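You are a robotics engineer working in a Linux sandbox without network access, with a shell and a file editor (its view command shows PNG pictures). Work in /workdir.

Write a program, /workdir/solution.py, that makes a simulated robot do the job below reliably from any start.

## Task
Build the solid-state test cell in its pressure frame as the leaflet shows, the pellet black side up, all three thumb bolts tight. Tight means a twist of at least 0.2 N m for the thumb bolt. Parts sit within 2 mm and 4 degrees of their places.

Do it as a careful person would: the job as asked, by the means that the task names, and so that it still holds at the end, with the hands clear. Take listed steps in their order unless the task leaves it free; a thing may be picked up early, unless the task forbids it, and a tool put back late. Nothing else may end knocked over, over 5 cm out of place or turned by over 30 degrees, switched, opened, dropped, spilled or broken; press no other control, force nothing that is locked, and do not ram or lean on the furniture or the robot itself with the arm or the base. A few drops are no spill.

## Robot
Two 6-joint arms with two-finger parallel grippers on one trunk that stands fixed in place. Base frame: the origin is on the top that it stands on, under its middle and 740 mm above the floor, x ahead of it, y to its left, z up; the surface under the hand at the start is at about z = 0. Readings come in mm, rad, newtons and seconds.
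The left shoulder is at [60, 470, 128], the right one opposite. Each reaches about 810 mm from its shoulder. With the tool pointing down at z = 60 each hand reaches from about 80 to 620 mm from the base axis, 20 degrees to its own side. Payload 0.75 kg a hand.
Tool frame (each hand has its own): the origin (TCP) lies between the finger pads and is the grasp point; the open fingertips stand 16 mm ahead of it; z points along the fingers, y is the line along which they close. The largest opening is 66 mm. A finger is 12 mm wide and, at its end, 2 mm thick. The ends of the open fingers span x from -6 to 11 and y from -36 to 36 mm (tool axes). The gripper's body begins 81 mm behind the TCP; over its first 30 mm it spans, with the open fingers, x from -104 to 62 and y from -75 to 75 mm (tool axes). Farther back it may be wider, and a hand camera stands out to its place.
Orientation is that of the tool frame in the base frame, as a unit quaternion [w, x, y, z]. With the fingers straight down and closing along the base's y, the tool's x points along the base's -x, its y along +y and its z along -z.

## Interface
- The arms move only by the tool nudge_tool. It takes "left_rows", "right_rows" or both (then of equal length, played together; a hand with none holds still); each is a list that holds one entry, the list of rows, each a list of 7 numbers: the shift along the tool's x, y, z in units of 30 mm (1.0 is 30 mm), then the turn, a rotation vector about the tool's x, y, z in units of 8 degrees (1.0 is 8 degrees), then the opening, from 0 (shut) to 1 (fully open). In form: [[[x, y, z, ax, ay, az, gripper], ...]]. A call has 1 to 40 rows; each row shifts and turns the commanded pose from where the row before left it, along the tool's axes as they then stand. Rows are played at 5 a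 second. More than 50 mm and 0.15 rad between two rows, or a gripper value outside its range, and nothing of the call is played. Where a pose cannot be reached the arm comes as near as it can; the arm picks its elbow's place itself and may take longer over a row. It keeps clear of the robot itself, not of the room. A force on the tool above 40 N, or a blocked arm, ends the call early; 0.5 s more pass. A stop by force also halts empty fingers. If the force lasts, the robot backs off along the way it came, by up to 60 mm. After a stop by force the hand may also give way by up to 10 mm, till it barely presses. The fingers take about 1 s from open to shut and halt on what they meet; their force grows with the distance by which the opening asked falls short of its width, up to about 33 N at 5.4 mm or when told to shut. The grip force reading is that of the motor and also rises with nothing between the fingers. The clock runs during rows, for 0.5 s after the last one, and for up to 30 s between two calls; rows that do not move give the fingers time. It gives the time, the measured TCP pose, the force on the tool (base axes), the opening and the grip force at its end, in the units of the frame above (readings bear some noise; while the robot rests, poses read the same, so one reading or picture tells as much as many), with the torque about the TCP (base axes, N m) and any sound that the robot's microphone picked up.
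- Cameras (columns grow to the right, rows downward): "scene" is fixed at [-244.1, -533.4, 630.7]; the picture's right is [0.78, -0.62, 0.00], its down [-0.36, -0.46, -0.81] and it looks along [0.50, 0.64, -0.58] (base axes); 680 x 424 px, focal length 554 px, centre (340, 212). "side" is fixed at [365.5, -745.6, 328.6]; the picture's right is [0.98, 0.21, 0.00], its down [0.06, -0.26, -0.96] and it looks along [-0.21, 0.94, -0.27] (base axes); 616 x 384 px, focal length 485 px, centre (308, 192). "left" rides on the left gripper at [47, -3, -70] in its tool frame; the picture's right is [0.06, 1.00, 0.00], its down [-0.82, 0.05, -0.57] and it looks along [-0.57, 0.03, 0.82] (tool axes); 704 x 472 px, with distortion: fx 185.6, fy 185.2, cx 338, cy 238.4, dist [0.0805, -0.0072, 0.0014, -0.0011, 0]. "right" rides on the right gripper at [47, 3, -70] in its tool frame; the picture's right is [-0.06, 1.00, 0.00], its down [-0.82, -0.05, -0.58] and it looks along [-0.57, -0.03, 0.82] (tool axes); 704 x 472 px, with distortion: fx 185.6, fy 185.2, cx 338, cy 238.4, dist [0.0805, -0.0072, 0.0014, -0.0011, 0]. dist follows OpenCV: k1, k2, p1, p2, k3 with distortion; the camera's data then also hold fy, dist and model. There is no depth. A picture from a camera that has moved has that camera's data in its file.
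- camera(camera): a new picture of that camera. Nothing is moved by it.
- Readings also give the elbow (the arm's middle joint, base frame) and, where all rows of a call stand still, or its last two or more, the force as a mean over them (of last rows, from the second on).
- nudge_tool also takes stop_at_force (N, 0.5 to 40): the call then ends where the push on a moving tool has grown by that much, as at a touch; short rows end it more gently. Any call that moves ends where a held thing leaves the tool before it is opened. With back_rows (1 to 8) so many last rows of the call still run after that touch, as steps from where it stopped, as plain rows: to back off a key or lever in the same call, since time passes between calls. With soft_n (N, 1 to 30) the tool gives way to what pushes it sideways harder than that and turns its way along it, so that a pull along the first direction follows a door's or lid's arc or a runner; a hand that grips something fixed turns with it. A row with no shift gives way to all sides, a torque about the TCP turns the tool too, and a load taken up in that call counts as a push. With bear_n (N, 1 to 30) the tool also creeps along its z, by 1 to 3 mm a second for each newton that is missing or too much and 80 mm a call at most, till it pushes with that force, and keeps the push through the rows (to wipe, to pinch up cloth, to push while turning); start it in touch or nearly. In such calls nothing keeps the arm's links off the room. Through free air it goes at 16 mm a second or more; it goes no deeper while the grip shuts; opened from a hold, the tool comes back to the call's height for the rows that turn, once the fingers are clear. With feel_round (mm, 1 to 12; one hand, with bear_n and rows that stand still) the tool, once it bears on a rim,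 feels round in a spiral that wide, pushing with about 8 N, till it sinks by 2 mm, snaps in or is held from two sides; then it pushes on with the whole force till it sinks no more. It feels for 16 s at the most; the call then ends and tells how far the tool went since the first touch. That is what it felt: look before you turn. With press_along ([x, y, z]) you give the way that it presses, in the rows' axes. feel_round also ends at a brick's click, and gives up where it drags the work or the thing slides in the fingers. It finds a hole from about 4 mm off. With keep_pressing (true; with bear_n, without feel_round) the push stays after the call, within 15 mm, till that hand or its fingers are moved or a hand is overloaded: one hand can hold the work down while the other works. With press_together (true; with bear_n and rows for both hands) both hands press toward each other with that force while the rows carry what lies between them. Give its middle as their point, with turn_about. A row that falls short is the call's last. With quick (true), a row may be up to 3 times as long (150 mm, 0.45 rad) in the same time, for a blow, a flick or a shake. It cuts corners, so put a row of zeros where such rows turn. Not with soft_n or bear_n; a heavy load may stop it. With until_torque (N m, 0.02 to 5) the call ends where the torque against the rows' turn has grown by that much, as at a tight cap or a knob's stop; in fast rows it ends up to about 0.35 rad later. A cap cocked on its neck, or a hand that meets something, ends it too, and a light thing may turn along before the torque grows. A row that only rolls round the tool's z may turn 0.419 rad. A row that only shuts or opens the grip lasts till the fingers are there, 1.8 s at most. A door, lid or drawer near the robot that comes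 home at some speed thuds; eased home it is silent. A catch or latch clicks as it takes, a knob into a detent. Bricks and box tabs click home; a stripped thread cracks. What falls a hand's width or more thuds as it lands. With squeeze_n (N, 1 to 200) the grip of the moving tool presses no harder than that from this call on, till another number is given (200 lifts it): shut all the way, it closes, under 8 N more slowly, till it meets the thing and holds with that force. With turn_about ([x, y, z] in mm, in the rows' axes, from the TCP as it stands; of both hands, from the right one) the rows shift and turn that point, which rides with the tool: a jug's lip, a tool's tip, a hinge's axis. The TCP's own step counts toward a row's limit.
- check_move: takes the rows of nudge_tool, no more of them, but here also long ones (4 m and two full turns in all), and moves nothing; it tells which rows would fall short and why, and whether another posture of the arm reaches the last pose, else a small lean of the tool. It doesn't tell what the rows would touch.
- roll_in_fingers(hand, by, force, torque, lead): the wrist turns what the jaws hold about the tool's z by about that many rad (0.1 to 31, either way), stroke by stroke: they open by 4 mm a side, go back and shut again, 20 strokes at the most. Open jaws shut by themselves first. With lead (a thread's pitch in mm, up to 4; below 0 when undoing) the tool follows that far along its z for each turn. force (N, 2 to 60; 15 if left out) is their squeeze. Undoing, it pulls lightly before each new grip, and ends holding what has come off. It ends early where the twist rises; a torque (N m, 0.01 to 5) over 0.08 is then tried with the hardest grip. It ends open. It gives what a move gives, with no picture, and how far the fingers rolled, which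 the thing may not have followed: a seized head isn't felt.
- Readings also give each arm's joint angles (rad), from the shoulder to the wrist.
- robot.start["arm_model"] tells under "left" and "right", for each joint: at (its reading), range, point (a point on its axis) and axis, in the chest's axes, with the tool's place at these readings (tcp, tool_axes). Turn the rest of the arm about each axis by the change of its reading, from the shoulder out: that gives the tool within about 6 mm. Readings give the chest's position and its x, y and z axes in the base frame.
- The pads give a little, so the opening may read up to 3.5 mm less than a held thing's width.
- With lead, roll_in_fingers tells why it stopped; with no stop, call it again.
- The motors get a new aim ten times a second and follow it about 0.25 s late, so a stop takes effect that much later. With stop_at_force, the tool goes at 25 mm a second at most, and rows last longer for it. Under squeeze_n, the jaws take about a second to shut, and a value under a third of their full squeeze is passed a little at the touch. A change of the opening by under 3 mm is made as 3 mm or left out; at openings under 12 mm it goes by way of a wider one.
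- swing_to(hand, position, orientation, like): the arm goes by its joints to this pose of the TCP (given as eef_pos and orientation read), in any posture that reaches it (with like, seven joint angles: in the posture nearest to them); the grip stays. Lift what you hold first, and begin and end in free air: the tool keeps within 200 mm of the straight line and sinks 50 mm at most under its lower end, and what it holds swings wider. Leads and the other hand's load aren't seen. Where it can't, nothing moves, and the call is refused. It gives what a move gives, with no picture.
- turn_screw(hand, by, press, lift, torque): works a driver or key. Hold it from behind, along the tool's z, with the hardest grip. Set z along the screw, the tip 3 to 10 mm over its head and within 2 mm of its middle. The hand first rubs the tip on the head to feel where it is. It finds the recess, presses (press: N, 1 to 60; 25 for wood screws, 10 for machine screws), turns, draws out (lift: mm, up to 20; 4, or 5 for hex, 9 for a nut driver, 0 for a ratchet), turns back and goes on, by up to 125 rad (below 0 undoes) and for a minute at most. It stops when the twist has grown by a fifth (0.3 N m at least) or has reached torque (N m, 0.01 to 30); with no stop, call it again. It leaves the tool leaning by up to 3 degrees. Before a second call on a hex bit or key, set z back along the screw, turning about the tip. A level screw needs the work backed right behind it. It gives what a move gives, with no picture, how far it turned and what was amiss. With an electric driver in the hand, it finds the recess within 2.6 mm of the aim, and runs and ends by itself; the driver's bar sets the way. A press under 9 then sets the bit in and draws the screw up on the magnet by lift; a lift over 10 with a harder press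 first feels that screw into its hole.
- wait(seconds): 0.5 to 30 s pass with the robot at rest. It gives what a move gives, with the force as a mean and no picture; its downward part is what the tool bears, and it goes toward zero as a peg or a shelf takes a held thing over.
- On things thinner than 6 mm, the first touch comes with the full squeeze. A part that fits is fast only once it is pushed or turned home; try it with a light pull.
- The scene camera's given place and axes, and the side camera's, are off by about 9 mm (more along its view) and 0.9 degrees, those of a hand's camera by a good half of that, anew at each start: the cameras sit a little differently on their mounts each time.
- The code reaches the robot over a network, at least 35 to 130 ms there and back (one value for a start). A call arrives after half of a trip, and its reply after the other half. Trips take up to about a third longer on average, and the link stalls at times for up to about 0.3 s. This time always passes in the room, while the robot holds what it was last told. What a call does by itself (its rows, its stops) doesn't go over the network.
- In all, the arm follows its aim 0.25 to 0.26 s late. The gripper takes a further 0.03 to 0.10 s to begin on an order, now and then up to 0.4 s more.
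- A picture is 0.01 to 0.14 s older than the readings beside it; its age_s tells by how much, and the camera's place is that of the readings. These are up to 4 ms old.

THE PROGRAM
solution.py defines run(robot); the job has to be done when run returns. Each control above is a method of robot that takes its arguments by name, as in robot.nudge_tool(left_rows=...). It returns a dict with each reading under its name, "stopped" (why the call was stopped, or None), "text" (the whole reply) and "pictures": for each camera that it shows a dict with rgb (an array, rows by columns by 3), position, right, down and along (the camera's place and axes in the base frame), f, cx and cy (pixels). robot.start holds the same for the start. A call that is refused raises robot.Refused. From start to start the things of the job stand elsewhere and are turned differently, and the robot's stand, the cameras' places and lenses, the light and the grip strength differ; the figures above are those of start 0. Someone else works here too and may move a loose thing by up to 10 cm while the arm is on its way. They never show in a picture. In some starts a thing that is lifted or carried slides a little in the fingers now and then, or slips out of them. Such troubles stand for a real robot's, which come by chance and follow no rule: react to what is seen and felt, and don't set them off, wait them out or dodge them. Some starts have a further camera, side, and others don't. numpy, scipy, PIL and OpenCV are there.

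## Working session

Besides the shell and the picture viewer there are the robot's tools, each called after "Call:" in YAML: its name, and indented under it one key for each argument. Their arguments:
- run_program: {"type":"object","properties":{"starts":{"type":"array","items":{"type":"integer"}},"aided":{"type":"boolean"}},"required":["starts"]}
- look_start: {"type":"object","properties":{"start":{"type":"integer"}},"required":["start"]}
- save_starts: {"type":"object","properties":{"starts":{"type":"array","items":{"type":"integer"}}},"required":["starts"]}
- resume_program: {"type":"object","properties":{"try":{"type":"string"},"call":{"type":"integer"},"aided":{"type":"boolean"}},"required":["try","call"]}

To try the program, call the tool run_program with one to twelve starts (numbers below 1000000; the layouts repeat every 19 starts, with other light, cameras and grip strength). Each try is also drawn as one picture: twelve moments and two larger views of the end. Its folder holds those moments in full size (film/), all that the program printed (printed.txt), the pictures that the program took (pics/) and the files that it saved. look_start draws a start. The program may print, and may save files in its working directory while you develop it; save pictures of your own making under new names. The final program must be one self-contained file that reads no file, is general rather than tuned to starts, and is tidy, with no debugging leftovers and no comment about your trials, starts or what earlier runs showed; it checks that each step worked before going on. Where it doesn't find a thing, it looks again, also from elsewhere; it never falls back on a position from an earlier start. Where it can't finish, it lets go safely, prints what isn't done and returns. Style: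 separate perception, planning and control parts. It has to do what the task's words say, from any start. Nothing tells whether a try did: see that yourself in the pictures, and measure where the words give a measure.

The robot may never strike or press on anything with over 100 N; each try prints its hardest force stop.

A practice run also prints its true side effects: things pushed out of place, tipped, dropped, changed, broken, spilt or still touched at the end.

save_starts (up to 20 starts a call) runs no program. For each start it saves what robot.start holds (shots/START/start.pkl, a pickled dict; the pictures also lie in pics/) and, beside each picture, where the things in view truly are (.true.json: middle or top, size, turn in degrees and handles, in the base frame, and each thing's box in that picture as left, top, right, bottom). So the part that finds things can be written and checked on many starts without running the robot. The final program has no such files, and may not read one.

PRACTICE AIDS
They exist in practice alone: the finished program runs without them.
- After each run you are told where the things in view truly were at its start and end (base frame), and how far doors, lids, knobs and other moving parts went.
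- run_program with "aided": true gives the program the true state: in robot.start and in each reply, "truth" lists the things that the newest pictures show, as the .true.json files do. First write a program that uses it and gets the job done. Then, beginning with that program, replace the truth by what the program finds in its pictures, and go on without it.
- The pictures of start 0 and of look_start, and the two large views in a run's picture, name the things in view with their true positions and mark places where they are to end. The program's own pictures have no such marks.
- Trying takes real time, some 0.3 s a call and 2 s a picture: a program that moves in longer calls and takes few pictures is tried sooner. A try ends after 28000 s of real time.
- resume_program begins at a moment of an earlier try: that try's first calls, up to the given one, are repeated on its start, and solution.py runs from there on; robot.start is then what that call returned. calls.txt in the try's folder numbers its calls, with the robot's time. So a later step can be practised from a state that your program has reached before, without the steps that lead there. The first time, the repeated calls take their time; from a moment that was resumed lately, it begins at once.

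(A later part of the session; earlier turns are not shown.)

```bash
cd /workdir; cat src/45_parts.py src/70_planning.py
```

```text
# =====================================================================
# The parts and what is known about them
# =====================================================================

@dataclass(frozen=True)
class Kind:
    """What is known of a part beforehand. Heights are those of its underside, in mm."""

    name: str
    shape: object
    entry: float        # where it first meets the cell
    release: float      # as deep as the fingers can take it
    seat: float         # where it ends
    tips: float         # the fingertips hold it this far above its underside
    width: float        # and it is this wide there
    squeeze: float      # N
    mates: tuple = ()   # the shapes of the parts that centre it, if that is not the base
    play: float = 0.8   # it still finds its way in from this far off
    shut: float = 0.0   # a soft part is held by closing the fingers just this far

    @property
    def thin(self):
        return self.shape.height < 10.0


class Kinds:
    cup = Kind("white cup", CUP, 21.0, 17.0, 17.0, 6.0, 40.0, 15.0)
    steel_piston = Kind("steel piston", STEEL_PISTON, 31.0, 27.0, 27.0, 20.0, 13.0, 20.0, (CUP,))
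    lower_ring = Kind("lower seal ring", RING, 65.0, 39.0, 39.0, -0.3, 22.0, 3.0, (STEEL_PISTON,), shut=20.9)
    body = Kind("cell body", BODY, 65.0, 43.0, 43.0, 18.0, 30.0, 15.0, (STEEL_PISTON,))
    jacket = Kind("steel jacket", JACKET, 81.0, 49.0, 49.0, 8.0, 40.0, 20.0, (BODY,))
    pellet = Kind("pellet", PELLET, 78.6, 76.2, 65.0, 2.4, 13.0, 6.0, (BODY, JACKET))
    upper_ring = Kind("upper seal ring", RING, 81.0, 79.6, 78.2, 1.4, 22.0, 3.0, (BODY, JACKET), shut=20.9)
    brass_piston = Kind("brass piston", BRASS_PISTON, 82.5, 71.0, 71.0, 14.0, 32.0, 20.0, (BODY, JACKET))
    cap = Kind("black cap", CAP, 95.0, 91.0, 91.0, 4.0, 40.0, 15.0, (BRASS_PISTON,))
    sleeve = Kind("spacer sleeve", SLEEVE, 21.0, 15.5, 15.5, 72.0, 14.0, 20.0)
    plate = Kind("pressure plate", PLATE, 106.5, 101.0, 101.0, 17.0, 18.0, 30.0)
    bolt = Kind("thumb bolt", BOLT, 115.0, 14.3, 14.3, 110.5, 26.0, 20.0, (PLATE,), 2.5)


CENTRE = np.zeros(3)
LOOSE = [Kinds.plate, Kinds.cup, Kinds.cap, Kinds.body, Kinds.brass_piston, Kinds.jacket, Kinds.steel_piston]
CONTENTS = {RACK: [(Kinds.sleeve, (x, -25.0, 8.0)) for x in (-52.0, 0.0, 52.0)]
                  + [(Kinds.bolt, (x, 23.0, 3.5)) for x in (-52.0, 0.0, 52.0)],
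            TRAY: [(Kinds.pellet, (-21.5, 0.0, 22.0)), (Kinds.upper_ring, (22.5, 0.0, 22.0)),
                   (Kinds.lower_ring, (68.5, 0.0, 22.0))]}
LEAFLET_STEPS = ([(kind, CENTRE) for kind in (Kinds.cup, Kinds.steel_piston, Kinds.lower_ring, Kinds.body, Kinds.jacket,
                                              Kinds.pellet, Kinds.upper_ring, Kinds.brass_piston, Kinds.cap)]
                 + [(Kinds.sleeve, place) for place in BOLT_PLACES] + [(Kinds.plate, CENTRE)]
                 + [(Kinds.bolt, place) for place in BOLT_PLACES])


class Trouble(Exception):
    """A step went wrong."""


class Missing(Trouble):
    """A part, or the base, is not where it was expected."""

    def __init__(self, what):
        super().__init__("the %s is not where it was" % ("base" if what is BASE else what.kind.name))
        self.what = what


class Thing:
    """One part, where it was last seen. Once it is fitted, its pose is kept relative to the base."""

    def __init__(self, kind, pose, holder=None):
        self.kind, self.pose, self.holder = kind, pose, holder
        self.bound_for, self.fitted = None, None
        self.grips_tried = []

    def distrust(self, arm, yaw, lean):
        """Grows with each grip like this one that has not brought the part away."""
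        return 0.25 * sum(other is arm and abs(wrap(yaw - its_yaw)) < 0.4 and abs(lean - its_lean) < 0.1
                          for other, its_yaw, its_lean in self.grips_tried)


class World:
    """All that is known to stand on the table."""

    def __init__(self):
        self.base, self.things, self.fixtures, self.clutter = None, [], {}, np.zeros((0, 3))
        self.robot = [(MAST_FOOT, Pose(CENTRE))]
        self.keep_out = [circle(38.0, z, (-0.25 * z, 0.0), 10.0)[0] for z in range(55, 500, 15)] + [circle(51.0, 40.0)[0]]

    def add_arm(self, shoulder):
        self.robot.append((ARM_FOOT, Pose(at_height(shoulder, 0.0))))
        self.keep_out += [circle(98.0, z, shoulder, 10.0)[0] for z in range(40, 121, 16)]

    def move_base(self, pose):
        self.base = settled(pose, 0.0)
        for thing in self.things:
            if thing.fitted is not None:
                thing.pose = self.base @ thing.fitted

    def move_holder(self, shape, pose):
        for thing in self.things:
            if thing.holder is shape:
                thing.pose = pose @ self.fixtures[shape].inverse() @ thing.pose
        self.fixtures[shape] = pose

    def fitted(self, *shapes):
        return [thing for shape in shapes for thing in self.things if thing.fitted is not None and thing.kind.shape is shape]

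    def unfitted(self, kind):
        return [thing for thing in self.things if thing.kind is kind and thing.fitted is None]

    def solids(self, without=()):
        """Shape and pose of everything."""
        known = list(self.fixtures.items()) + ([] if self.base is None else [(BASE, self.base)])
        return (self.robot + [(shape, pose) for shape, pose in known if shape not in without]
                + [(thing.kind.shape, thing.pose) for thing in self.things if thing not in without])

    def blockers(self, point, without=()):
        return [(shape, pose) for shape, pose in self.solids(without) if apart(pose.p, point) < shape.radius + 130]

    def cloud(self, without=()):
        return np.vstack(self.keep_out + [pose.apply(shape.surface) for shape, pose in self.solids(without)])


# =====================================================================
# Planning: clearances, grips and routes
# =====================================================================

PINCH = np.array([2.8, 0.0, 12.0])          # the point of the tool that lies on a held part's axis
OPEN = 66.0


class Hull:
    def __init__(self, corners):
        self.corners = np.array(corners, float)
        self.planes = np.unique(ConvexHull(self.corners).equations.round(3), axis=0)

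    def distance(self, points):
        return float((points @ self.planes[:, :3].T + self.planes[:, 3]).max(axis=1).min(initial=200.0))


def box(xs, ys, zs):
    return Hull([(x, y, z) for x in xs for y in ys for z in zs])


FINGER = Hull(np.vstack([FINGER_HULL, [[-27.0, 10.0, -48.0], [27.0, 10.0, -48.0]]]))
HAND = [box((-28, 28), (-75, 75), (-100, -72)), box((-32, 32), (-45, 45), (-230, -100)),
        box((-104, 0), (-25, 25), (-150, -81)),
        Hull([(x, y, z) for x, z in ((28, -76), (55, -64), (64, -78), (62, -86), (28, -100)) for y in (-16, 16)])]
HAND_CORNERS = np.vstack([hull.corners for hull in HAND])


def finger_clearance(tool, opening, cloud):
    local = tool.local(cloud)
    local[:, 1] = np.abs(local[:, 1]) - opening / 2
    return FINGER.distance(local[(np.abs(local) < 110).all(axis=1)])


def arm_clearance(kinematics, tool, cloud):
    """Of the gripper's body and the forearm, from the cloud and from the table."""
    elbow, wrist, _, _ = kinematics.chain(kinematics.inverse(tool))
    share = np.clip((cloud - wrist) @ (elbow - wrist) / kinematics.fore ** 2, 0, 1)
    forearm = np.linalg.norm(cloud - wrist - share[:, None] * (elbow - wrist), axis=1).min() - 45.0
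    local = tool.local(cloud)
    local = local[(np.abs(local - [-35, 0, -150]) < [130, 135, 140]).all(axis=1)]
    return min([forearm, tool.apply(HAND_CORNERS)[:, 2].min()] + [hull.distance(local) for hull in HAND])


class Hold:
    """A part in the fingers, with its pose in the tool's frame, and its anchor: that pose when it last clearly moved."""

    def __init__(self, thing, kind, pose, support, taken_at):
        self.thing, self.kind, self.pose, self.anchor = thing, kind, pose, pose
        self.support, self.taken_at, self.returns = support, taken_at, 0

    def update(self, pose):
        change, self.pose = self.anchor.change_to(pose), pose
        if np.linalg.norm(change[:3]) > 1.2 or np.linalg.norm(change[3:]) > 1.5 * DEG:
            self.anchor = pose

    def clearance(self, tool, cloud):
        part, shape = tool @ self.pose, self.kind.shape
        local = part.local(cloud)
        beside = np.hypot(local[:, 0], local[:, 1]) - shape.radius
        return min(lowest(shape, part), np.maximum(beside, np.maximum(-local[:, 2], local[:, 2] - shape.height)).min())


def lowest(shape, pose):
    return (shape.surface @ pose.R[2]).min() + pose.p[2]


def yaw_and_lean(tool):
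    return tool.yaw, np.arctan2(tool.R[:, 2] @ heading(tool.yaw), -tool.R[2, 2])


def pinching(point, yaw, lean):
    """The tool's pose with its pinch at a point."""
    axes = tool_axes(yaw, lean)
    return Pose(point - axes @ PINCH, axes)


def shortfall(kind, lean):
    """A hand that leans far may take a standing part with the very tips, this far short of its axis."""
    return np.clip(0.8 * (lean / DEG - 60.0), 0.0, 3.0 + 0.12 * kind.width)


def gripping(kind, place, yaw, lean):
    """The tool's pose when it holds a part at a place; yaw and lean count as if the part stood upright.

    A hand that leans far takes a standing part higher up, to keep its camera off the table."""
    tips, short, corner = kind.tips, 0.0, 0.0 if kind.shape is RING else 4.5
    if not place.fallen:
        tips = np.clip(56.0 * np.sin(lean) - 94.0 * np.cos(lean) + 6.0, tips, max(tips, kind.shape.height - 3.5))
        short = shortfall(kind, lean)
    pinch = UP * (tips + 4.0 * abs(np.cos(lean)) + corner * abs(np.sin(lean))) - short * heading(yaw)
    return Pose(place.p, place.R @ rot_z(-place.yaw)) @ pinching(pinch, yaw, lean)


def spread(kind):
    """The opening with which the fingers go round a part."""
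    return min(kind.width + 16.0, OPEN)


def straight(a, b, step=6.0):
    """Poses along the straight way from a to b, without a itself."""
    change = a.change_to(b)
    count = int(max(np.linalg.norm(change[:3]), 200 * np.linalg.norm(change[3:])) / step) + 1
    return [a.varied(change * (i + 1) / count) for i in range(count)]


class Planner:
    """Plans for one arm. A stance is the wrist's bearing, reach and height, and the tool's twist and lean."""

    def __init__(self, calibration, world):
        self.calibration, self.kinematics, self.world = calibration, calibration.kinematics, world

    def reaches(self, tool, margin=0.0):
        return self.kinematics.allows(self.calibration.angles_for(tool), margin)

    def bearing(self, point):
        return np.arctan2(*(point - self.kinematics.shoulder)[1::-1])

    def stance(self, tool):
        wrist = tool.p - self.kinematics.hand * tool.R[:, 2]
        yaw, lean = yaw_and_lean(tool)
        bearing = self.bearing(wrist)
        return np.array([bearing, apart(wrist, self.kinematics.shoulder), wrist[2], wrap(yaw - bearing), lean])

    def tool_at(self, stance):
        bearing, reach, height, twist, lean = stance
        axes = tool_axes(bearing + twist, lean)
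        wrist = at_height(self.kinematics.shoulder + reach * heading(bearing), height)
        return Pose(wrist + self.kinematics.hand * axes[:, 2], axes)

    def clearance(self, tool, opening, cloud, hold=None):
        least = min(finger_clearance(tool, opening, cloud), arm_clearance(self.kinematics, tool, cloud), tool.p[2] - 16)
        return least if hold is None else min(least, hold.clearance(tool, cloud))

    def raised(self, tool, height):
        """The stance with the TCP at least at this height, drawn in as far as the arm's length demands."""
        stance = self.stance(tool.shifted(UP * max(0.0, height - tool.p[2])))
        rise = stance[2] - self.kinematics.shoulder[2]
        stance[1] = min(stance[1], np.sqrt(max(596.0 ** 2 - rise ** 2, 200.0 ** 2)))
        return stance

    def leg(self, a, b):
        count = int(np.abs((b - a) * [550, 1, 1, 130, 220]).max() / 12) + 1
        return [self.tool_at(a + (b - a) * (i + 1) / count) for i in range(count)]

    def route(self, start, goal, opening, hold=None):
        """Legs (lists of tool poses) from start to goal that keep clear of everything, or None."""
        cloud = self.world.cloud([] if hold is None else [hold.thing])
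        ends = [(tool, min(self.clearance(tool, opening, cloud, hold), 18.0) - 1.0) for tool in (start, goal)]

        def clear(tool):
            needed = min([18.0] + [own + 0.15 * max(0.0, apart(tool.p, end.p) - 15) for end, own in ends])
            return self.reaches(tool, -0.02) and self.clearance(tool, opening, cloud, hold) >= needed

        first, last = self.stance(start), self.stance(goal)
        for ways in chain(self.detours(start, goal), self.side_steps(first, last, clear)):
            stances = [first] + ways + [last]
            legs = [self.leg(a, b) for a, b in zip(stances, stances[1:]) if np.abs(a - b).max() > 1e-3]
            if all(clear(tool) for leg in legs for tool in leg):
                return legs
        return None

    def detours(self, start, goal):
        yield []
        low = max(start.p[2], goal.p[2])
        heights = [low] + [height for height in range(60, 340, 30) if height > low + 10]
        for height in heights:
            yield [self.raised(start, height), self.raised(goal, height)]
        for height in heights[len(heights) // 2:]:
            a, b = self.raised(start, height), self.raised(goal, height)
            for reach in (330.0, 230.0):
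                yield [a, np.r_[a[0], reach, height + 200, a[3], 0.0], np.r_[b[0], reach, height + 200, b[3], 0.0], b]

    def side_steps(self, first, last, clear):
        """Ways that leave one stance and enter the other from the side, for where the arm can't rise over things."""
        steps = [np.array([turn, -inward, rise, 0.0, 0.0])
                 for turn, inward, rise in product((0.0, 0.2, -0.2, 0.45, -0.45), (0.0, 70.0, 160.0), (0.0, 50.0, 110.0, 190.0))]
        outs, ins = ([end + step for step in steps if all(map(clear, self.leg(end, end + step)))] for end in (first, last))

        def length(ways):
            return np.linalg.norm(np.diff([first, *ways, last], axis=0) * [450, 1, 0.5, 0, 0], axis=1).sum()

        for ways in sorted(product(outs, ins), key=length)[:400]:
            if all(map(clear, self.leg(*ways)[::3])):
                yield list(ways)

    def yaws(self, step):
        """All round; they include the one that reaches farthest past the end of the shoulder's turn."""
        return np.sign(self.kinematics.shoulder[1]) * (np.pi / 2 - TURN_INWARD) + np.arange(0, 360, step) * DEG

    def grips(self, kind, place, lean, rise, cloud, yaws=None):
        """Ways (cost, yaw) to hold a part at a place and to come there from rise mm above, the best first."""
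        found, floor = [], lowest(kind.shape, place)
        near = cloud[np.linalg.norm(cloud[:, :2] - place.p[:2], axis=1) < 450]
        if yaws is None:
            yaws = place.yaw + np.array([0.0, np.pi]) if abs(place.R[2, 2]) < 0.9 else self.yaws(5 if lean > 42 * DEG else 15)
        for yaw in yaws:
            tool = gripping(kind, place, yaw, lean)
            above = tool.shifted(UP * rise)
            if tool.apply(HAND_CORNERS)[:, 2].min() < 5.0 or not (self.reaches(tool, 0.012) and self.reaches(above, 0.012)):
                continue
            fingers = finger_clearance(tool, spread(kind), near[np.abs(near[:, 2] - floor) > 0.6])
            rest = min(arm_clearance(self.kinematics, pose, near) for pose in (tool, above))
            if fingers > 2.0 and rest > 5.0:
                cost = (3.0 * abs(yaw_and_lean(tool)[1]) + 0.15 * abs(wrap(tool.yaw - self.bearing(place.p)))
                        + 0.1 * max(0.0, 10 - fingers) + 0.04 * max(0.0, 30 - rest)
                        + self.strain(above) + 1.5 * self.blind(tool, near))
                found.append((cost, yaw))
        return sorted(found)

    def blind(self, tool, cloud):
        """Something stands between the camera and the fingertips."""
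        sight, local = self.calibration.mount.p - PINCH, tool.local(cloud) - PINCH
        share = np.clip(local @ sight / (sight @ sight), 0.2, 1.0)
        return np.linalg.norm(local - share[:, None] * sight, axis=1).min() < 8.0

    def strain(self, tool):
        """Grows near the ends of the arm's reach and turn."""
        a = self.calibration.angles_for(tool)
        to_limit = min(a[0] - self.kinematics.low[0], self.kinematics.high[0] - a[0])
        return 5.0 * max(0.0, 0.75 - a[2]) + 8.0 * max(0.0, 0.04 - to_limit)

    def viewpoints(self, point, distance, count, opening, hold=None):
        """Tool poses, well apart, from which the camera has a point in its free view."""
        cloud, found = self.world.cloud([] if hold is None else [hold.thing]), []
        sight = self.calibration.mount.p + distance * np.array([-0.12, 0.0, 1.0])
        for lean in np.array([0, 20, 35, 50]) * DEG:
            for twist in np.array([0, 75, -75, 35, -35, 110, -110, 150, -150]) * DEG:
                axes = tool_axes(self.bearing(point) + twist, lean)
                tool = Pose(point - axes @ sight, axes)
                if (len(found) < count and all(abs(wrap(twist - other)) > 60 * DEG for other, _ in found)
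                        and self.reaches(tool, 0.03) and self.clearance(tool, opening, cloud, hold) > 25):
                    found.append((twist, tool))
        return [tool for _, tool in sorted(found, key=lambda view: view[0])]

    def base_views(self):
        """Tool poses round the base, in postures that differ enough to tell the joints' errors apart."""
        base, cloud, views = self.world.base.p, self.world.cloud(), []
        for twist, lean, height in ((70, 0, 130), (120, 15, 90), (40, -20, 110), (-20, 30, 70), (-40, 0, 100),
                                    (-70, 0, 60), (-120, 15, 150)):
            yaw, lean = self.bearing(base) + twist * DEG, lean * DEG
            stance = self.stance(pinching(base + UP * height + heading(yaw) * (20 - height * np.tan(lean)), yaw, lean))
            stance[0] = np.clip(stance[0], self.kinematics.low[0] + 0.06, self.kinematics.high[0] - 0.06)
            low = self.tool_at(stance)
            tools = (self.tool_at(self.raised(low, low.p[2] + up) * [1, 0.98, 1, 1, 1]) for up in range(0, 150, 20))
            views += list(islice((t for t in tools if self.reaches(t, 0.03) and self.clearance(t, OPEN, cloud) > 30), 1))
        return views

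    def overview(self, round_):
        """Tool poses high over this arm's half of the table; each round has other ones."""
        side, shift = np.sign(self.kinematics.shoulder[1]), np.array([-30.0, 30.0, 10.0, 25.0, 0.0]) * [0, 1, -0.7][round_]
        views = np.array([(280, 130, 235, -10, 35), (300, 170, 220, 0, 0), (190, 160, 220, -10, 0),
                          (110, 190, 220, -135, 20), (140, 270, 220, -170, 0), (110, 330, 220, -185, 28),
                          (210, 420, 220, 10, 0), (340, 420, 220, 0, 12), (340, 290, 240, 0, 30)]) + shift
        tools = [Pose([x, side * y, z], tool_axes(side * yaw * DEG, lean * DEG)) for x, y, z, yaw, lean in views]
        return [tool for tool in tools if self.reaches(tool, 0.02)]

    @property
    def parking(self):
        return self.tool_at(np.array([0.2 * np.sign(self.kinematics.shoulder[1]), 230.0, 470.0, 0.0, 0.0]))
```

```bash
cd /workdir; cat src/90_job.py
```

```text
# =====================================================================
# Control: handling the parts
# =====================================================================

SEEKING = [(0, 0), (0, 0), (1, 0), (-1, 0), (0, 1), (0, -1), (0, 0), (1.2, 1.2), (-1.2, -1.2), (1.2, -1.2), (-1.2, 1.2),
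           (2.4, 0), (-2.4, 0), (0, 2.4), (0, -2.4)]


class Fitter:
    """Takes parts and puts them down, watching each move with the hand's camera."""

    def __init__(self, scout):
        self.scout, self.arms, self.world = scout, scout.arms, scout.world

    def sight(self, arm, thing, place, reach, height_doubt):
        """Measures a part that is expected at a place. The height found holds the arm's own error there."""
        picture = arm.look()
        fit = see_loose(picture, thing, place, self.world, reach, height_doubt)
        if reach < 5 and (fit.points < 10 or fit.support < 0.4 or (fit.support < 0.6 and apart(fit.pose.p, place.p) > 4.0)):
            return Fit(place)
        if fit.support < 0.4 or (reach > 5 and fit.support < 0.7 and LOOKS[thing.kind.shape].likeness([picture], fit.pose) < 0.15):
            raise Missing(thing)
        thing.pose = Pose(at_height(fit.pose.p, thing.pose.p[2]), fit.pose.R)
        return fit

    def take(self, grip):
        arm, thing, kind = grip.arm, grip.thing, grip.kind
        place = planned = thing.pose

        def tool(height=0.0):
            return grip.tool(place, place.yaw - planned.yaw).shifted(UP * height)

        doubt = 0.3 if kind.thin else 0.7 + 1.5 * yaw_and_lean(tool())[1] ** 2
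        gap = tool().apply(FINGER_HULL[:2])[:, 2].min() - floor_under(tool().apply(PINCH), self.world.solids([thing]))
        by_feel = kind.thin or gap < 3.0
        thing.grips_tried.append((arm, grip.yaw, grip.lean))
        self.scout.visit(arm, [])
        arm.travel(tool(lift_off(kind)))
        place = self.sight(arm, thing, place, 15.0 if thing.holder is None else 8.0, doubt).pose
        arm.set_fingers(spread(kind))
        arm.follow([straight(arm.tool, tool(lift_off(kind))), straight(tool(lift_off(kind)), tool(5.0 if by_feel else 2.0))], 50.0)
        if by_feel:
            place, doubt = thing.pose, 0.3
            place = place.shifted(UP * (arm.feel_floor(tool(-gap)) + max(0.0, 0.4 - gap)))
            arm.glide(tool(0.5))
        arm.settle(tool(0.5), 1.0, tries=4)
        place = self.sight(arm, thing, place, 3.0, doubt).pose
        for tries_left in range(3 * kind.thin, -1, -1):        # the arm wanders a little while the fingers shut
            arm.settle(tool(), 0.7, tries=10 if by_feel else 7, height_tolerance=0.5 if by_feel else 1.3)
            arm.shut_fingers(200.0 if place.fallen else kind.squeeze, kind.shut)
            if not tries_left or abs(arm.miss(tool(), PINCH)[2]) < 1.0:
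                break
            arm.set_fingers(spread(kind))
        fit = self.sight(arm, thing, place, 3.0, min(doubt, 0.7))
        arm.hold = Hold(thing, kind, arm.tool.inverse() @ fit.pose, fit.support, arm.tool)
        if not arm.gripped:
            arm.hold = None
            raise Missing(thing)
        arm.rise(lift_off(kind))
        if kind.shape is RING:
            self.watch_hold(arm)

    def watch_hold(self, arm):
        """A picture, in which the held part is measured anew. A ring is too soft to be felt in the fingers."""
        picture = arm.look()
        fit = see_held(picture, arm.hold, self.world)
        arm.slipped |= arm.hold.kind.shape is RING and not shows_ring(picture, fit.pose)
        if not arm.gripped:
            raise Trouble("the %s has left the fingers" % arm.hold.kind.name)
        if fit.support > 0.45:
            arm.hold.update(picture.tool.inverse() @ fit.pose)
        return picture

    def watch_from_above(self, arm, over):
        """Measures the part that is held over a place. A bolt is moved aside for that: its tip doesn't show over a hole."""
        hold, pictures = arm.hold, []
        if hold.kind is not Kinds.bolt:
            return self.watch_hold(arm)
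        arm.rise(over.p[2] - (arm.tool @ hold.pose).p[2])
        tool = carrying(arm, over)
        for aside in (tool.shifted(side * tool.R[:, 1]) for side in (13.0, -13.0)):
            if yaw_and_lean(tool)[1] > -10 * DEG and arm.planner.reaches(aside):
                arm.glide(aside)
                pictures.append(self.watch_hold(arm))
        if pictures:
            hold.pose = hold.anchor = see_bolt_tip(pictures, hold.pose)
        arm.glide(carrying(arm, over))
        return pictures[-1] if pictures else self.watch_hold(arm)

    def watch_frame(self, picture, hold=None):
        """The base as this picture has it."""
        base = see_base(picture, self.world, hold)
        if base is not None:
            self.world.move_base(base)
        return base or self.world.base

    def watch_mates(self, picture, base, kind, hold=None):
        """Measures the fitted parts that centre a kind of part anew. False if they don't show."""
        mates = self.world.fitted(*kind.mates)
        if not mates:
            return True
        expected = Pose(mates[0].fitted.p * [0.6, 0.6, 1.0], mates[0].fitted.R)
        fit = see_fitted(picture, mates, base @ expected, self.world, hold, 0.7)
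        if fit.support < 0.5 or fit.points < 45:
            return False
        for mate in mates:
            mate.fitted = settled(base.inverse() @ fit.pose, mate.kind.seat)
        return True

    def centred(self, kind, spot):
        """A spot in the frame, moved along with the parts that centre this kind of part."""
        mates = self.world.fitted(*kind.mates)
        return mates[0].fitted.apply(spot) if mates else spot

    def aim_point(self, picture, hold, spot):
        """Where in this picture the held part has to enter the frame."""
        base = self.watch_frame(picture, hold)
        self.watch_mates(picture, base, hold.kind, hold)
        return base @ Pose(at_height(self.centred(hold.kind, spot), hold.kind.entry))

    def insert(self, transfer, spot):
        arm, thing, kind = transfer.grip.arm, transfer.grip.thing, transfer.grip.kind
        over = self.world.base @ Pose(at_height(spot, kind.entry + HOVER))
        thing.bound_for = spot
        arm.travel(transfer.tool(over))
        entry = self.seek(arm, over, kind.entry - kind.release, lambda picture: self.aim_point(picture, arm.hold, spot))
        self.let_go(arm)
        if not self.check_seat(thing, [arm.look()], self.world.base.local(entry.p)):
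            raise Missing(thing)

    def seek(self, arm, over, depth, find_entry):
        """Lowers the held part into its place, trying a little to each side where it stands on a rim."""
        hold, kind = arm.hold, arm.hold.kind
        picture = self.watch_from_above(arm, over)
        entry = find_entry(picture)
        for count, offset in enumerate(SEEKING):
            if kind is Kinds.bolt and count % 3 == 1:
                entry = find_entry(self.watch_from_above(arm, over))
            aside = rot_z(arm.tool.yaw) @ np.r_[offset, 0.0] * kind.play
            self.feed(arm, carrying(arm, entry.shifted(aside)), depth)
            picture = self.watch_hold(arm)
            entry, part = find_entry(picture), picture.tool @ hold.pose
            is_in = depth + part.p[2] - entry.p[2] < min(3.0, 0.55 * depth)
            if kind is Kinds.upper_ring:        # the fingertips may meet the rim before it has sunk
                is_in = apart(part.p, entry.p) < (1.2 if is_in else 0.6)
            if is_in and (kind is not Kinds.pellet or self.drop_in(arm)):
                return entry
        raise Trouble("the %s won't go in" % kind.name)

    def feed(self, arm, tool, depth):
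        """From just above a pose down by depth, or until the held part meets something."""
        point = arm.hold.pose.p
        arm.rise(-arm.miss(tool, point)[2] + 2.0)
        arm.glide(tool.shifted(UP * 3.0), 30.0)
        arm.settle(tool.shifted(UP * 2.5), 0.5 * arm.hold.kind.play, point)
        if depth > 14.0:
            mouth = 8.0 if depth < 40.0 else 18.0
            if arm.lower(tool.shifted(-UP * mouth), point) > 2.0:
                return
            if depth > 40.0:
                arm.glide(tool.shifted(-UP * (depth - 10.0)), 30.0)
            if arm.lower(tool.shifted(-UP * (depth - 4.0)), point, 2.5) > 2.0:
                return
        arm.lower(tool.shifted(-UP * (depth + 2.5 * (arm.hold.kind is not Kinds.pellet))), point)

    def drop_in(self, arm):
        """Lets the pellet fall down the bore, and feels for it. The fingertips have no more room there."""
        arm.relax()
        arm.set_fingers(arm.opening + 3.4)
        arm.shut_fingers(arm.hold.kind.squeeze)
        return not arm.gripped

    def let_go(self, arm):
        thing, kind = arm.hold.thing, arm.hold.kind
        thing.pose, thing.holder, thing.grips_tried = settled(arm.tool @ arm.hold.pose), None, []
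        if arm.gripped:
            arm.relax()
            arm.set_fingers(kind.width + 10.0)
        arm.hold = None
        arm.rise(lift_off(kind))
        arm.set_fingers(OPEN)

    def check_seat(self, thing, pictures, place):
        """True if the part sits at its place in the frame; looks from elsewhere too, if these pictures leave a doubt."""
        before, thing.fitted = thing.pose, Pose(at_height(place, thing.kind.seat))
        self.world.move_base(self.world.base)
        if not any(self.seated(picture, thing) for picture in pictures):
            seen = [self.seated(picture, thing) for picture in self.scout.look_round(thing.pose.p, 170.0, 3)]
            if sum(seen) <= len(seen) / 2:
                thing.pose, thing.fitted = before, None
        return thing.fitted is not None

    def seated(self, picture, thing):
        base = self.watch_frame(picture)
        mates_show = self.watch_mates(picture, base, thing.kind)
        if thing.kind is Kinds.pellet:
            return mates_show and shows_pellet(picture, base.apply(at_height(self.centred(thing.kind, CENTRE), Kinds.brass_piston.seat)))
        fit = see_fitted(picture, [thing], base @ thing.fitted, self.world, None, 2.0)
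        found = base.inverse() @ fit.pose
        if (fit.support < 0.45 or apart(found.p, self.centred(thing.kind, thing.bound_for)) > 2.2 or found.tilt > 4 * DEG
                or (thing.kind.shape is RING and not shows_ring(picture, fit.pose))):
            return False
        thing.fitted = settled(found, thing.kind.seat)
        return True

    def set_down(self, arm, place, tool, depth=0.0):
        """Puts the held part down outside the frame, with about this pose of the tool; it sinks by depth into a holder."""
        hold, entry = arm.hold, place.shifted(UP * depth)
        arm.travel(tool.shifted(UP * (depth + HOVER)))
        if depth:
            self.seek(arm, entry.shifted(UP * HOVER), depth, lambda picture: entry)
        else:
            self.watch_hold(arm)
            arm.feel_floor(carrying(arm, entry), hold.pose.p)
        self.let_go(arm)
        hold.thing.pose = Pose(at_height(hold.thing.pose.p, place.p[2]), place.R if place.fallen else hold.thing.pose.R)

    def put_down(self, arm):
        """Sets the held part down on whatever lies under it."""
        hold, part = arm.hold, arm.tool @ arm.hold.pose
        height = lowest(hold.kind.shape, part) - floor_under(part.p, self.world.solids([hold.thing]))
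        arm.feel_floor(arm.tool.shifted(-UP * max(height, 0.0)), hold.pose.p)
        self.let_go(arm)

    def put_back(self, arm):
        """Takes the held part back to where it came from, or sets it down after that has failed twice."""
        hold, thing, holder, tried = arm.hold, arm.hold.thing, arm.hold.thing.holder, arm.hold.thing.grips_tried
        hold.returns += 1
        if hold.returns > 2:
            return self.put_down(arm)
        over_frame = BASE.distance(self.world.base.local((arm.tool @ hold.pose).p)[None, :2])[0] < 0
        arm.rise(max(thing.kind.entry + HOVER - (arm.tool @ hold.pose).p[2], 5.0) if over_frame else 15.0)
        self.set_down(arm, thing.pose, hold.taken_at, RACK.height - thing.pose.p[2] if holder is RACK else 0.0)
        thing.holder, thing.bound_for, thing.grips_tried = holder, None, tried

    def rake(self, raking):
        """Draws a part nearer in short pulls, so that it doesn't drift aside, and puts the sleeve back."""
        arm, part, away = raking.grip.arm, raking.part, heading(raking.yaw)
        (above, low), goal = raking.tools()[:2], raking.start - raking.pull * away

        def behind(shift):
            return carrying(arm, raking.sleeve(part.pose.p + shift))

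        self.take(raking.grip)
        arm.travel(above)
        self.watch_hold(arm)
        for farther in (0.0, 4.0, 8.0):
            arm.glide(behind(farther * away).shifted(above.p - low.p))
            if arm.lower(behind(farther * away), arm.hold.pose.p, 2.5) < 2.0:
                break
            arm.rise(10.0)
        for _ in range(int(raking.pull / 25.0) + 2):
            fit = see_loose(self.watch_hold(arm), part, part.pose, self.world, 9.0, 1.5)
            part.pose = settled(fit.pose, 0.0) if fit.support > 0.5 else part.pose
            pull = min((part.pose.p - goal) @ away, 25.0)
            if pull < 4.0:
                break
            arm.glide(behind(CENTRE))
            arm.glide(behind(-(pull + raking.SLACK) * away), 20.0)
            part.pose, part.grips_tried = part.pose.shifted(-pull * away), []
            arm.glide(behind(CENTRE))
        arm.rise(above.p[2] - low.p[2])
        self.put_back(arm)


class Turner:
    """Runs a bolt down stroke by stroke, then tightens it."""

    SNUG, TIGHT, PLENTY = 0.12, 0.31, 0.38      # N m; the reading holds some friction beside the bolt's 0.2

    def __init__(self, fitter, strokes):
        self.fitter, self.world = fitter, fitter.world
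        self.strokes, self.arm, self.bolt = strokes, strokes.arm, strokes.bolt

    def tighten(self):
        arm, strokes = self.arm, self.strokes
        self.fitter.scout.visit(arm, [])
        arm.travel(strokes.tool(strokes.first).shifted(UP * 25))
        self.watch()
        arm.set_fingers(38.0)
        arm.glide(strokes.tool(strokes.first).shifted(UP * 1.5))
        for count in range(int(60.0 / (strokes.first - strokes.last))):
            self.take_hold(10.0, watch=count % 4 == 0)
            snug = arm.turn(strokes.arc(strokes.first, strokes.last), self.SNUG)
            self.go_back()
            if snug and self.torque_up():
                break
        else:
            raise Trouble("a thumb bolt turns but doesn't get tight")
        arm.set_fingers(44.0)
        arm.rise(25.0)
        arm.set_fingers(OPEN)
        if self.watch() > BOLT_TIGHT + 2.5:
            raise Trouble("a thumb bolt is tight before it is down")

    def watch(self):
        """Measures the bolt's head anew; returns the height of its tip."""
        picture = self.arm.look()
        base = self.fitter.watch_frame(picture)
        fit = fit_pose(picture, BOLT, self.bolt.pose, [1.0, 1.0, 2.5, 0.002, 0.002, 0.001], 4.0,
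                       self.world.blockers(self.bolt.pose.p, [self.bolt]))
        if fit.support > 0.5:
            self.bolt.pose = fit.pose
            self.bolt.fitted = Pose(at_height(self.bolt.fitted.p, base.local(fit.pose.p)[2]))
        return self.bolt.fitted.p[2]

    def take_hold(self, squeeze, watch):
        arm, strokes = self.arm, self.strokes
        if watch:
            self.watch()
        arm.settle(strokes.tool(strokes.first), 0.8, HUB, 4)
        arm.shut_fingers(squeeze)
        if not -4.0 < arm.opening - Kinds.bolt.width < 1.5:
            raise Trouble("the fingers have missed a thumb bolt's head")

    def go_back(self):
        arm, strokes = self.arm, self.strokes
        arm.set_fingers(36.0)
        if strokes.lean:
            yaw = strokes.first + wrap(arm.tool.yaw - strokes.first)
            arm.follow([strokes.arc(yaw, strokes.first)], 170.0)
        else:
            arm.step(strokes.tool(strokes.first), HUB, learn=False)

    def torque_up(self):
        """Turns on in short steps with a hard grip. True once the twist is high enough."""
        arm, strokes, yaw, twist = self.arm, self.strokes, self.strokes.first, 0.0
        self.take_hold(200.0, watch=True)
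        while twist < self.PLENTY and yaw > strokes.first - 0.5:
            yaw -= 0.03
            arm.step(strokes.tool(yaw), HUB, 4.0, learn=False)
            twist = max(twist, arm.reading("moment")[2])
        arm.relax()
        if twist < self.TIGHT:
            self.go_back()
        return twist >= self.TIGHT


# =====================================================================
# The job
# =====================================================================

class Job:
    TRIES = 9

    def __init__(self, robot):
        self.world, link = World(), Link(robot)
        self.arms = [Arm(link, side, self.world) for side in ("left", "right")]
        self.scout = Scout(self.arms, self.world)
        self.fitter = Fitter(self.scout)
        self.to_fit, self.to_tighten = list(LEAFLET_STEPS), len(BOLT_PLACES)

    def build(self):
        self.scout.survey()
        self.put_far_places_first()
        while self.to_fit:
            self.persist(self.fit, *self.to_fit[0])
            print("fitted:", self.to_fit.pop(0)[0].name)
        for bolt in self.world.fitted(BOLT):
            self.persist(self.tighten, bolt)
            self.to_tighten -= 1
            print("tight: thumb bolt")
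        make_room(self.arms)

    def put_far_places_first(self):
        """The places farthest from the rack get the first choice of sleeves and bolts."""
        rack, kinds = self.world.base.local(self.world.fixtures[RACK].p), [kind for kind, _ in self.to_fit]
        self.to_fit.sort(key=lambda step: (kinds.index(step[0]), -apart(step[1], rack)))

    def persist(self, step, *arguments):
        """Repeats a step, setting things right in between, until it tells that it is done."""
        trouble = None
        for _ in range(self.TRIES):
            try:
                if trouble is not None:
                    trouble, last = None, trouble
                    self.recover(last)
                if step(*arguments):
                    return
            except Trouble as new:
                trouble = new
                print("trouble:", trouble)
        raise trouble or Trouble("a step doesn't come to an end")

    def fit(self, kind, spot):
        """Fits a part, or first brings it to where it is easier to take. True once it is fitted."""
        world, place = self.world, self.world.base @ Pose(at_height(spot, kind.seat))
        if any(thing.kind is kind and apart(thing.fitted.p, spot) < 10 for thing in world.fitted(kind.shape)):
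            return True
        things = world.unfitted(kind)
        if not things:
            raise Trouble("no %s was found" % kind.name)
        if any(map(self.rake_in, world.unfitted(Kinds.plate) if kind is Kinds.sleeve else things)):
            return False
        groups = [[thing for thing in things if thing.pose.fallen == fallen] for fallen in (True, False)]
        transfer = next(filter(None, (plan_next(self.arms, world, group, place) for group in groups if group)), None)
        if transfer is None:
            raise Trouble("no arm can bring the %s to its place" % kind.name)
        self.fitter.take(transfer.grip)
        if transfer.place is place:
            self.fitter.insert(transfer, spot)
        else:
            self.fitter.set_down(transfer.grip.arm, transfer.place, transfer.tool(transfer.place))
        return transfer.place is place

    def rake_in(self, part):
        """Draws a loose part nearer if no hand gets hold of it where it stands. True if that was done."""
        most = 70 if len(part.grips_tried) < 3 else 58
        if part.kind not in LOOSE or part.pose.fallen or can_take(self.arms, self.world, part, leans_within(-20, most)):
            return False
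        raking = plan_raking(self.arms, self.world, part)
        if raking is not None:
            self.fitter.rake(raking)
        return raking is not None

    def tighten(self, bolt):
        strokes = plan_strokes(self.arms, self.world, bolt)
        if strokes is None:
            raise Trouble("no arm has room to turn a thumb bolt")
        Turner(self.fitter, strokes).tighten()
        return True

    def recover(self, trouble):
        for thing, point in self.free_hands():
            at_place = thing.bound_for is not None and apart(self.world.base.local(point), thing.bound_for) < 25.0
            if not (at_place and self.fitter.check_seat(thing, [], thing.bound_for)):
                thing.bound_for = None
                self.scout.find(thing, point)
        if isinstance(trouble, Missing) and trouble.what is BASE:
            self.scout.find_base()
        elif isinstance(trouble, Missing):
            trouble.what.bound_for = None
            self.scout.find(trouble.what, trouble.what.pose.p)

    def free_hands(self):
        """Puts back what the hands hold and lifts them clear. Returns the parts that have slipped out, and where."""
        lost = []
        for arm in self.arms:
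            arm.relax()
            if arm.gripped:
                self.fitter.put_back(arm)
            elif arm.hold is not None:
                lost.append((arm.hold.thing, arm.tool.apply(PINCH)))
                arm.hold = None
            if arm.tool.p[2] < 190.0:
                arm.set_fingers(min(arm.opening + 10.0, OPEN))
                arm.rise(35.0)
        return lost

    def give_up(self, trouble):
        for _ in range(4):
            try:
                self.free_hands()
                make_room(self.arms)
                break
            except Trouble as further:
                print("trouble:", further)
        undone = ["fit the " + kind.name for kind, _ in self.to_fit] + ["tighten a thumb bolt"] * self.to_tighten
        print("Stopped because %s. Not done: %s." % (trouble, ", ".join(undone) or "clear the hands"))


def run(robot):
    job = Job(robot)
    try:
        job.build()
    except Trouble as trouble:
        job.give_up(trouble)
```

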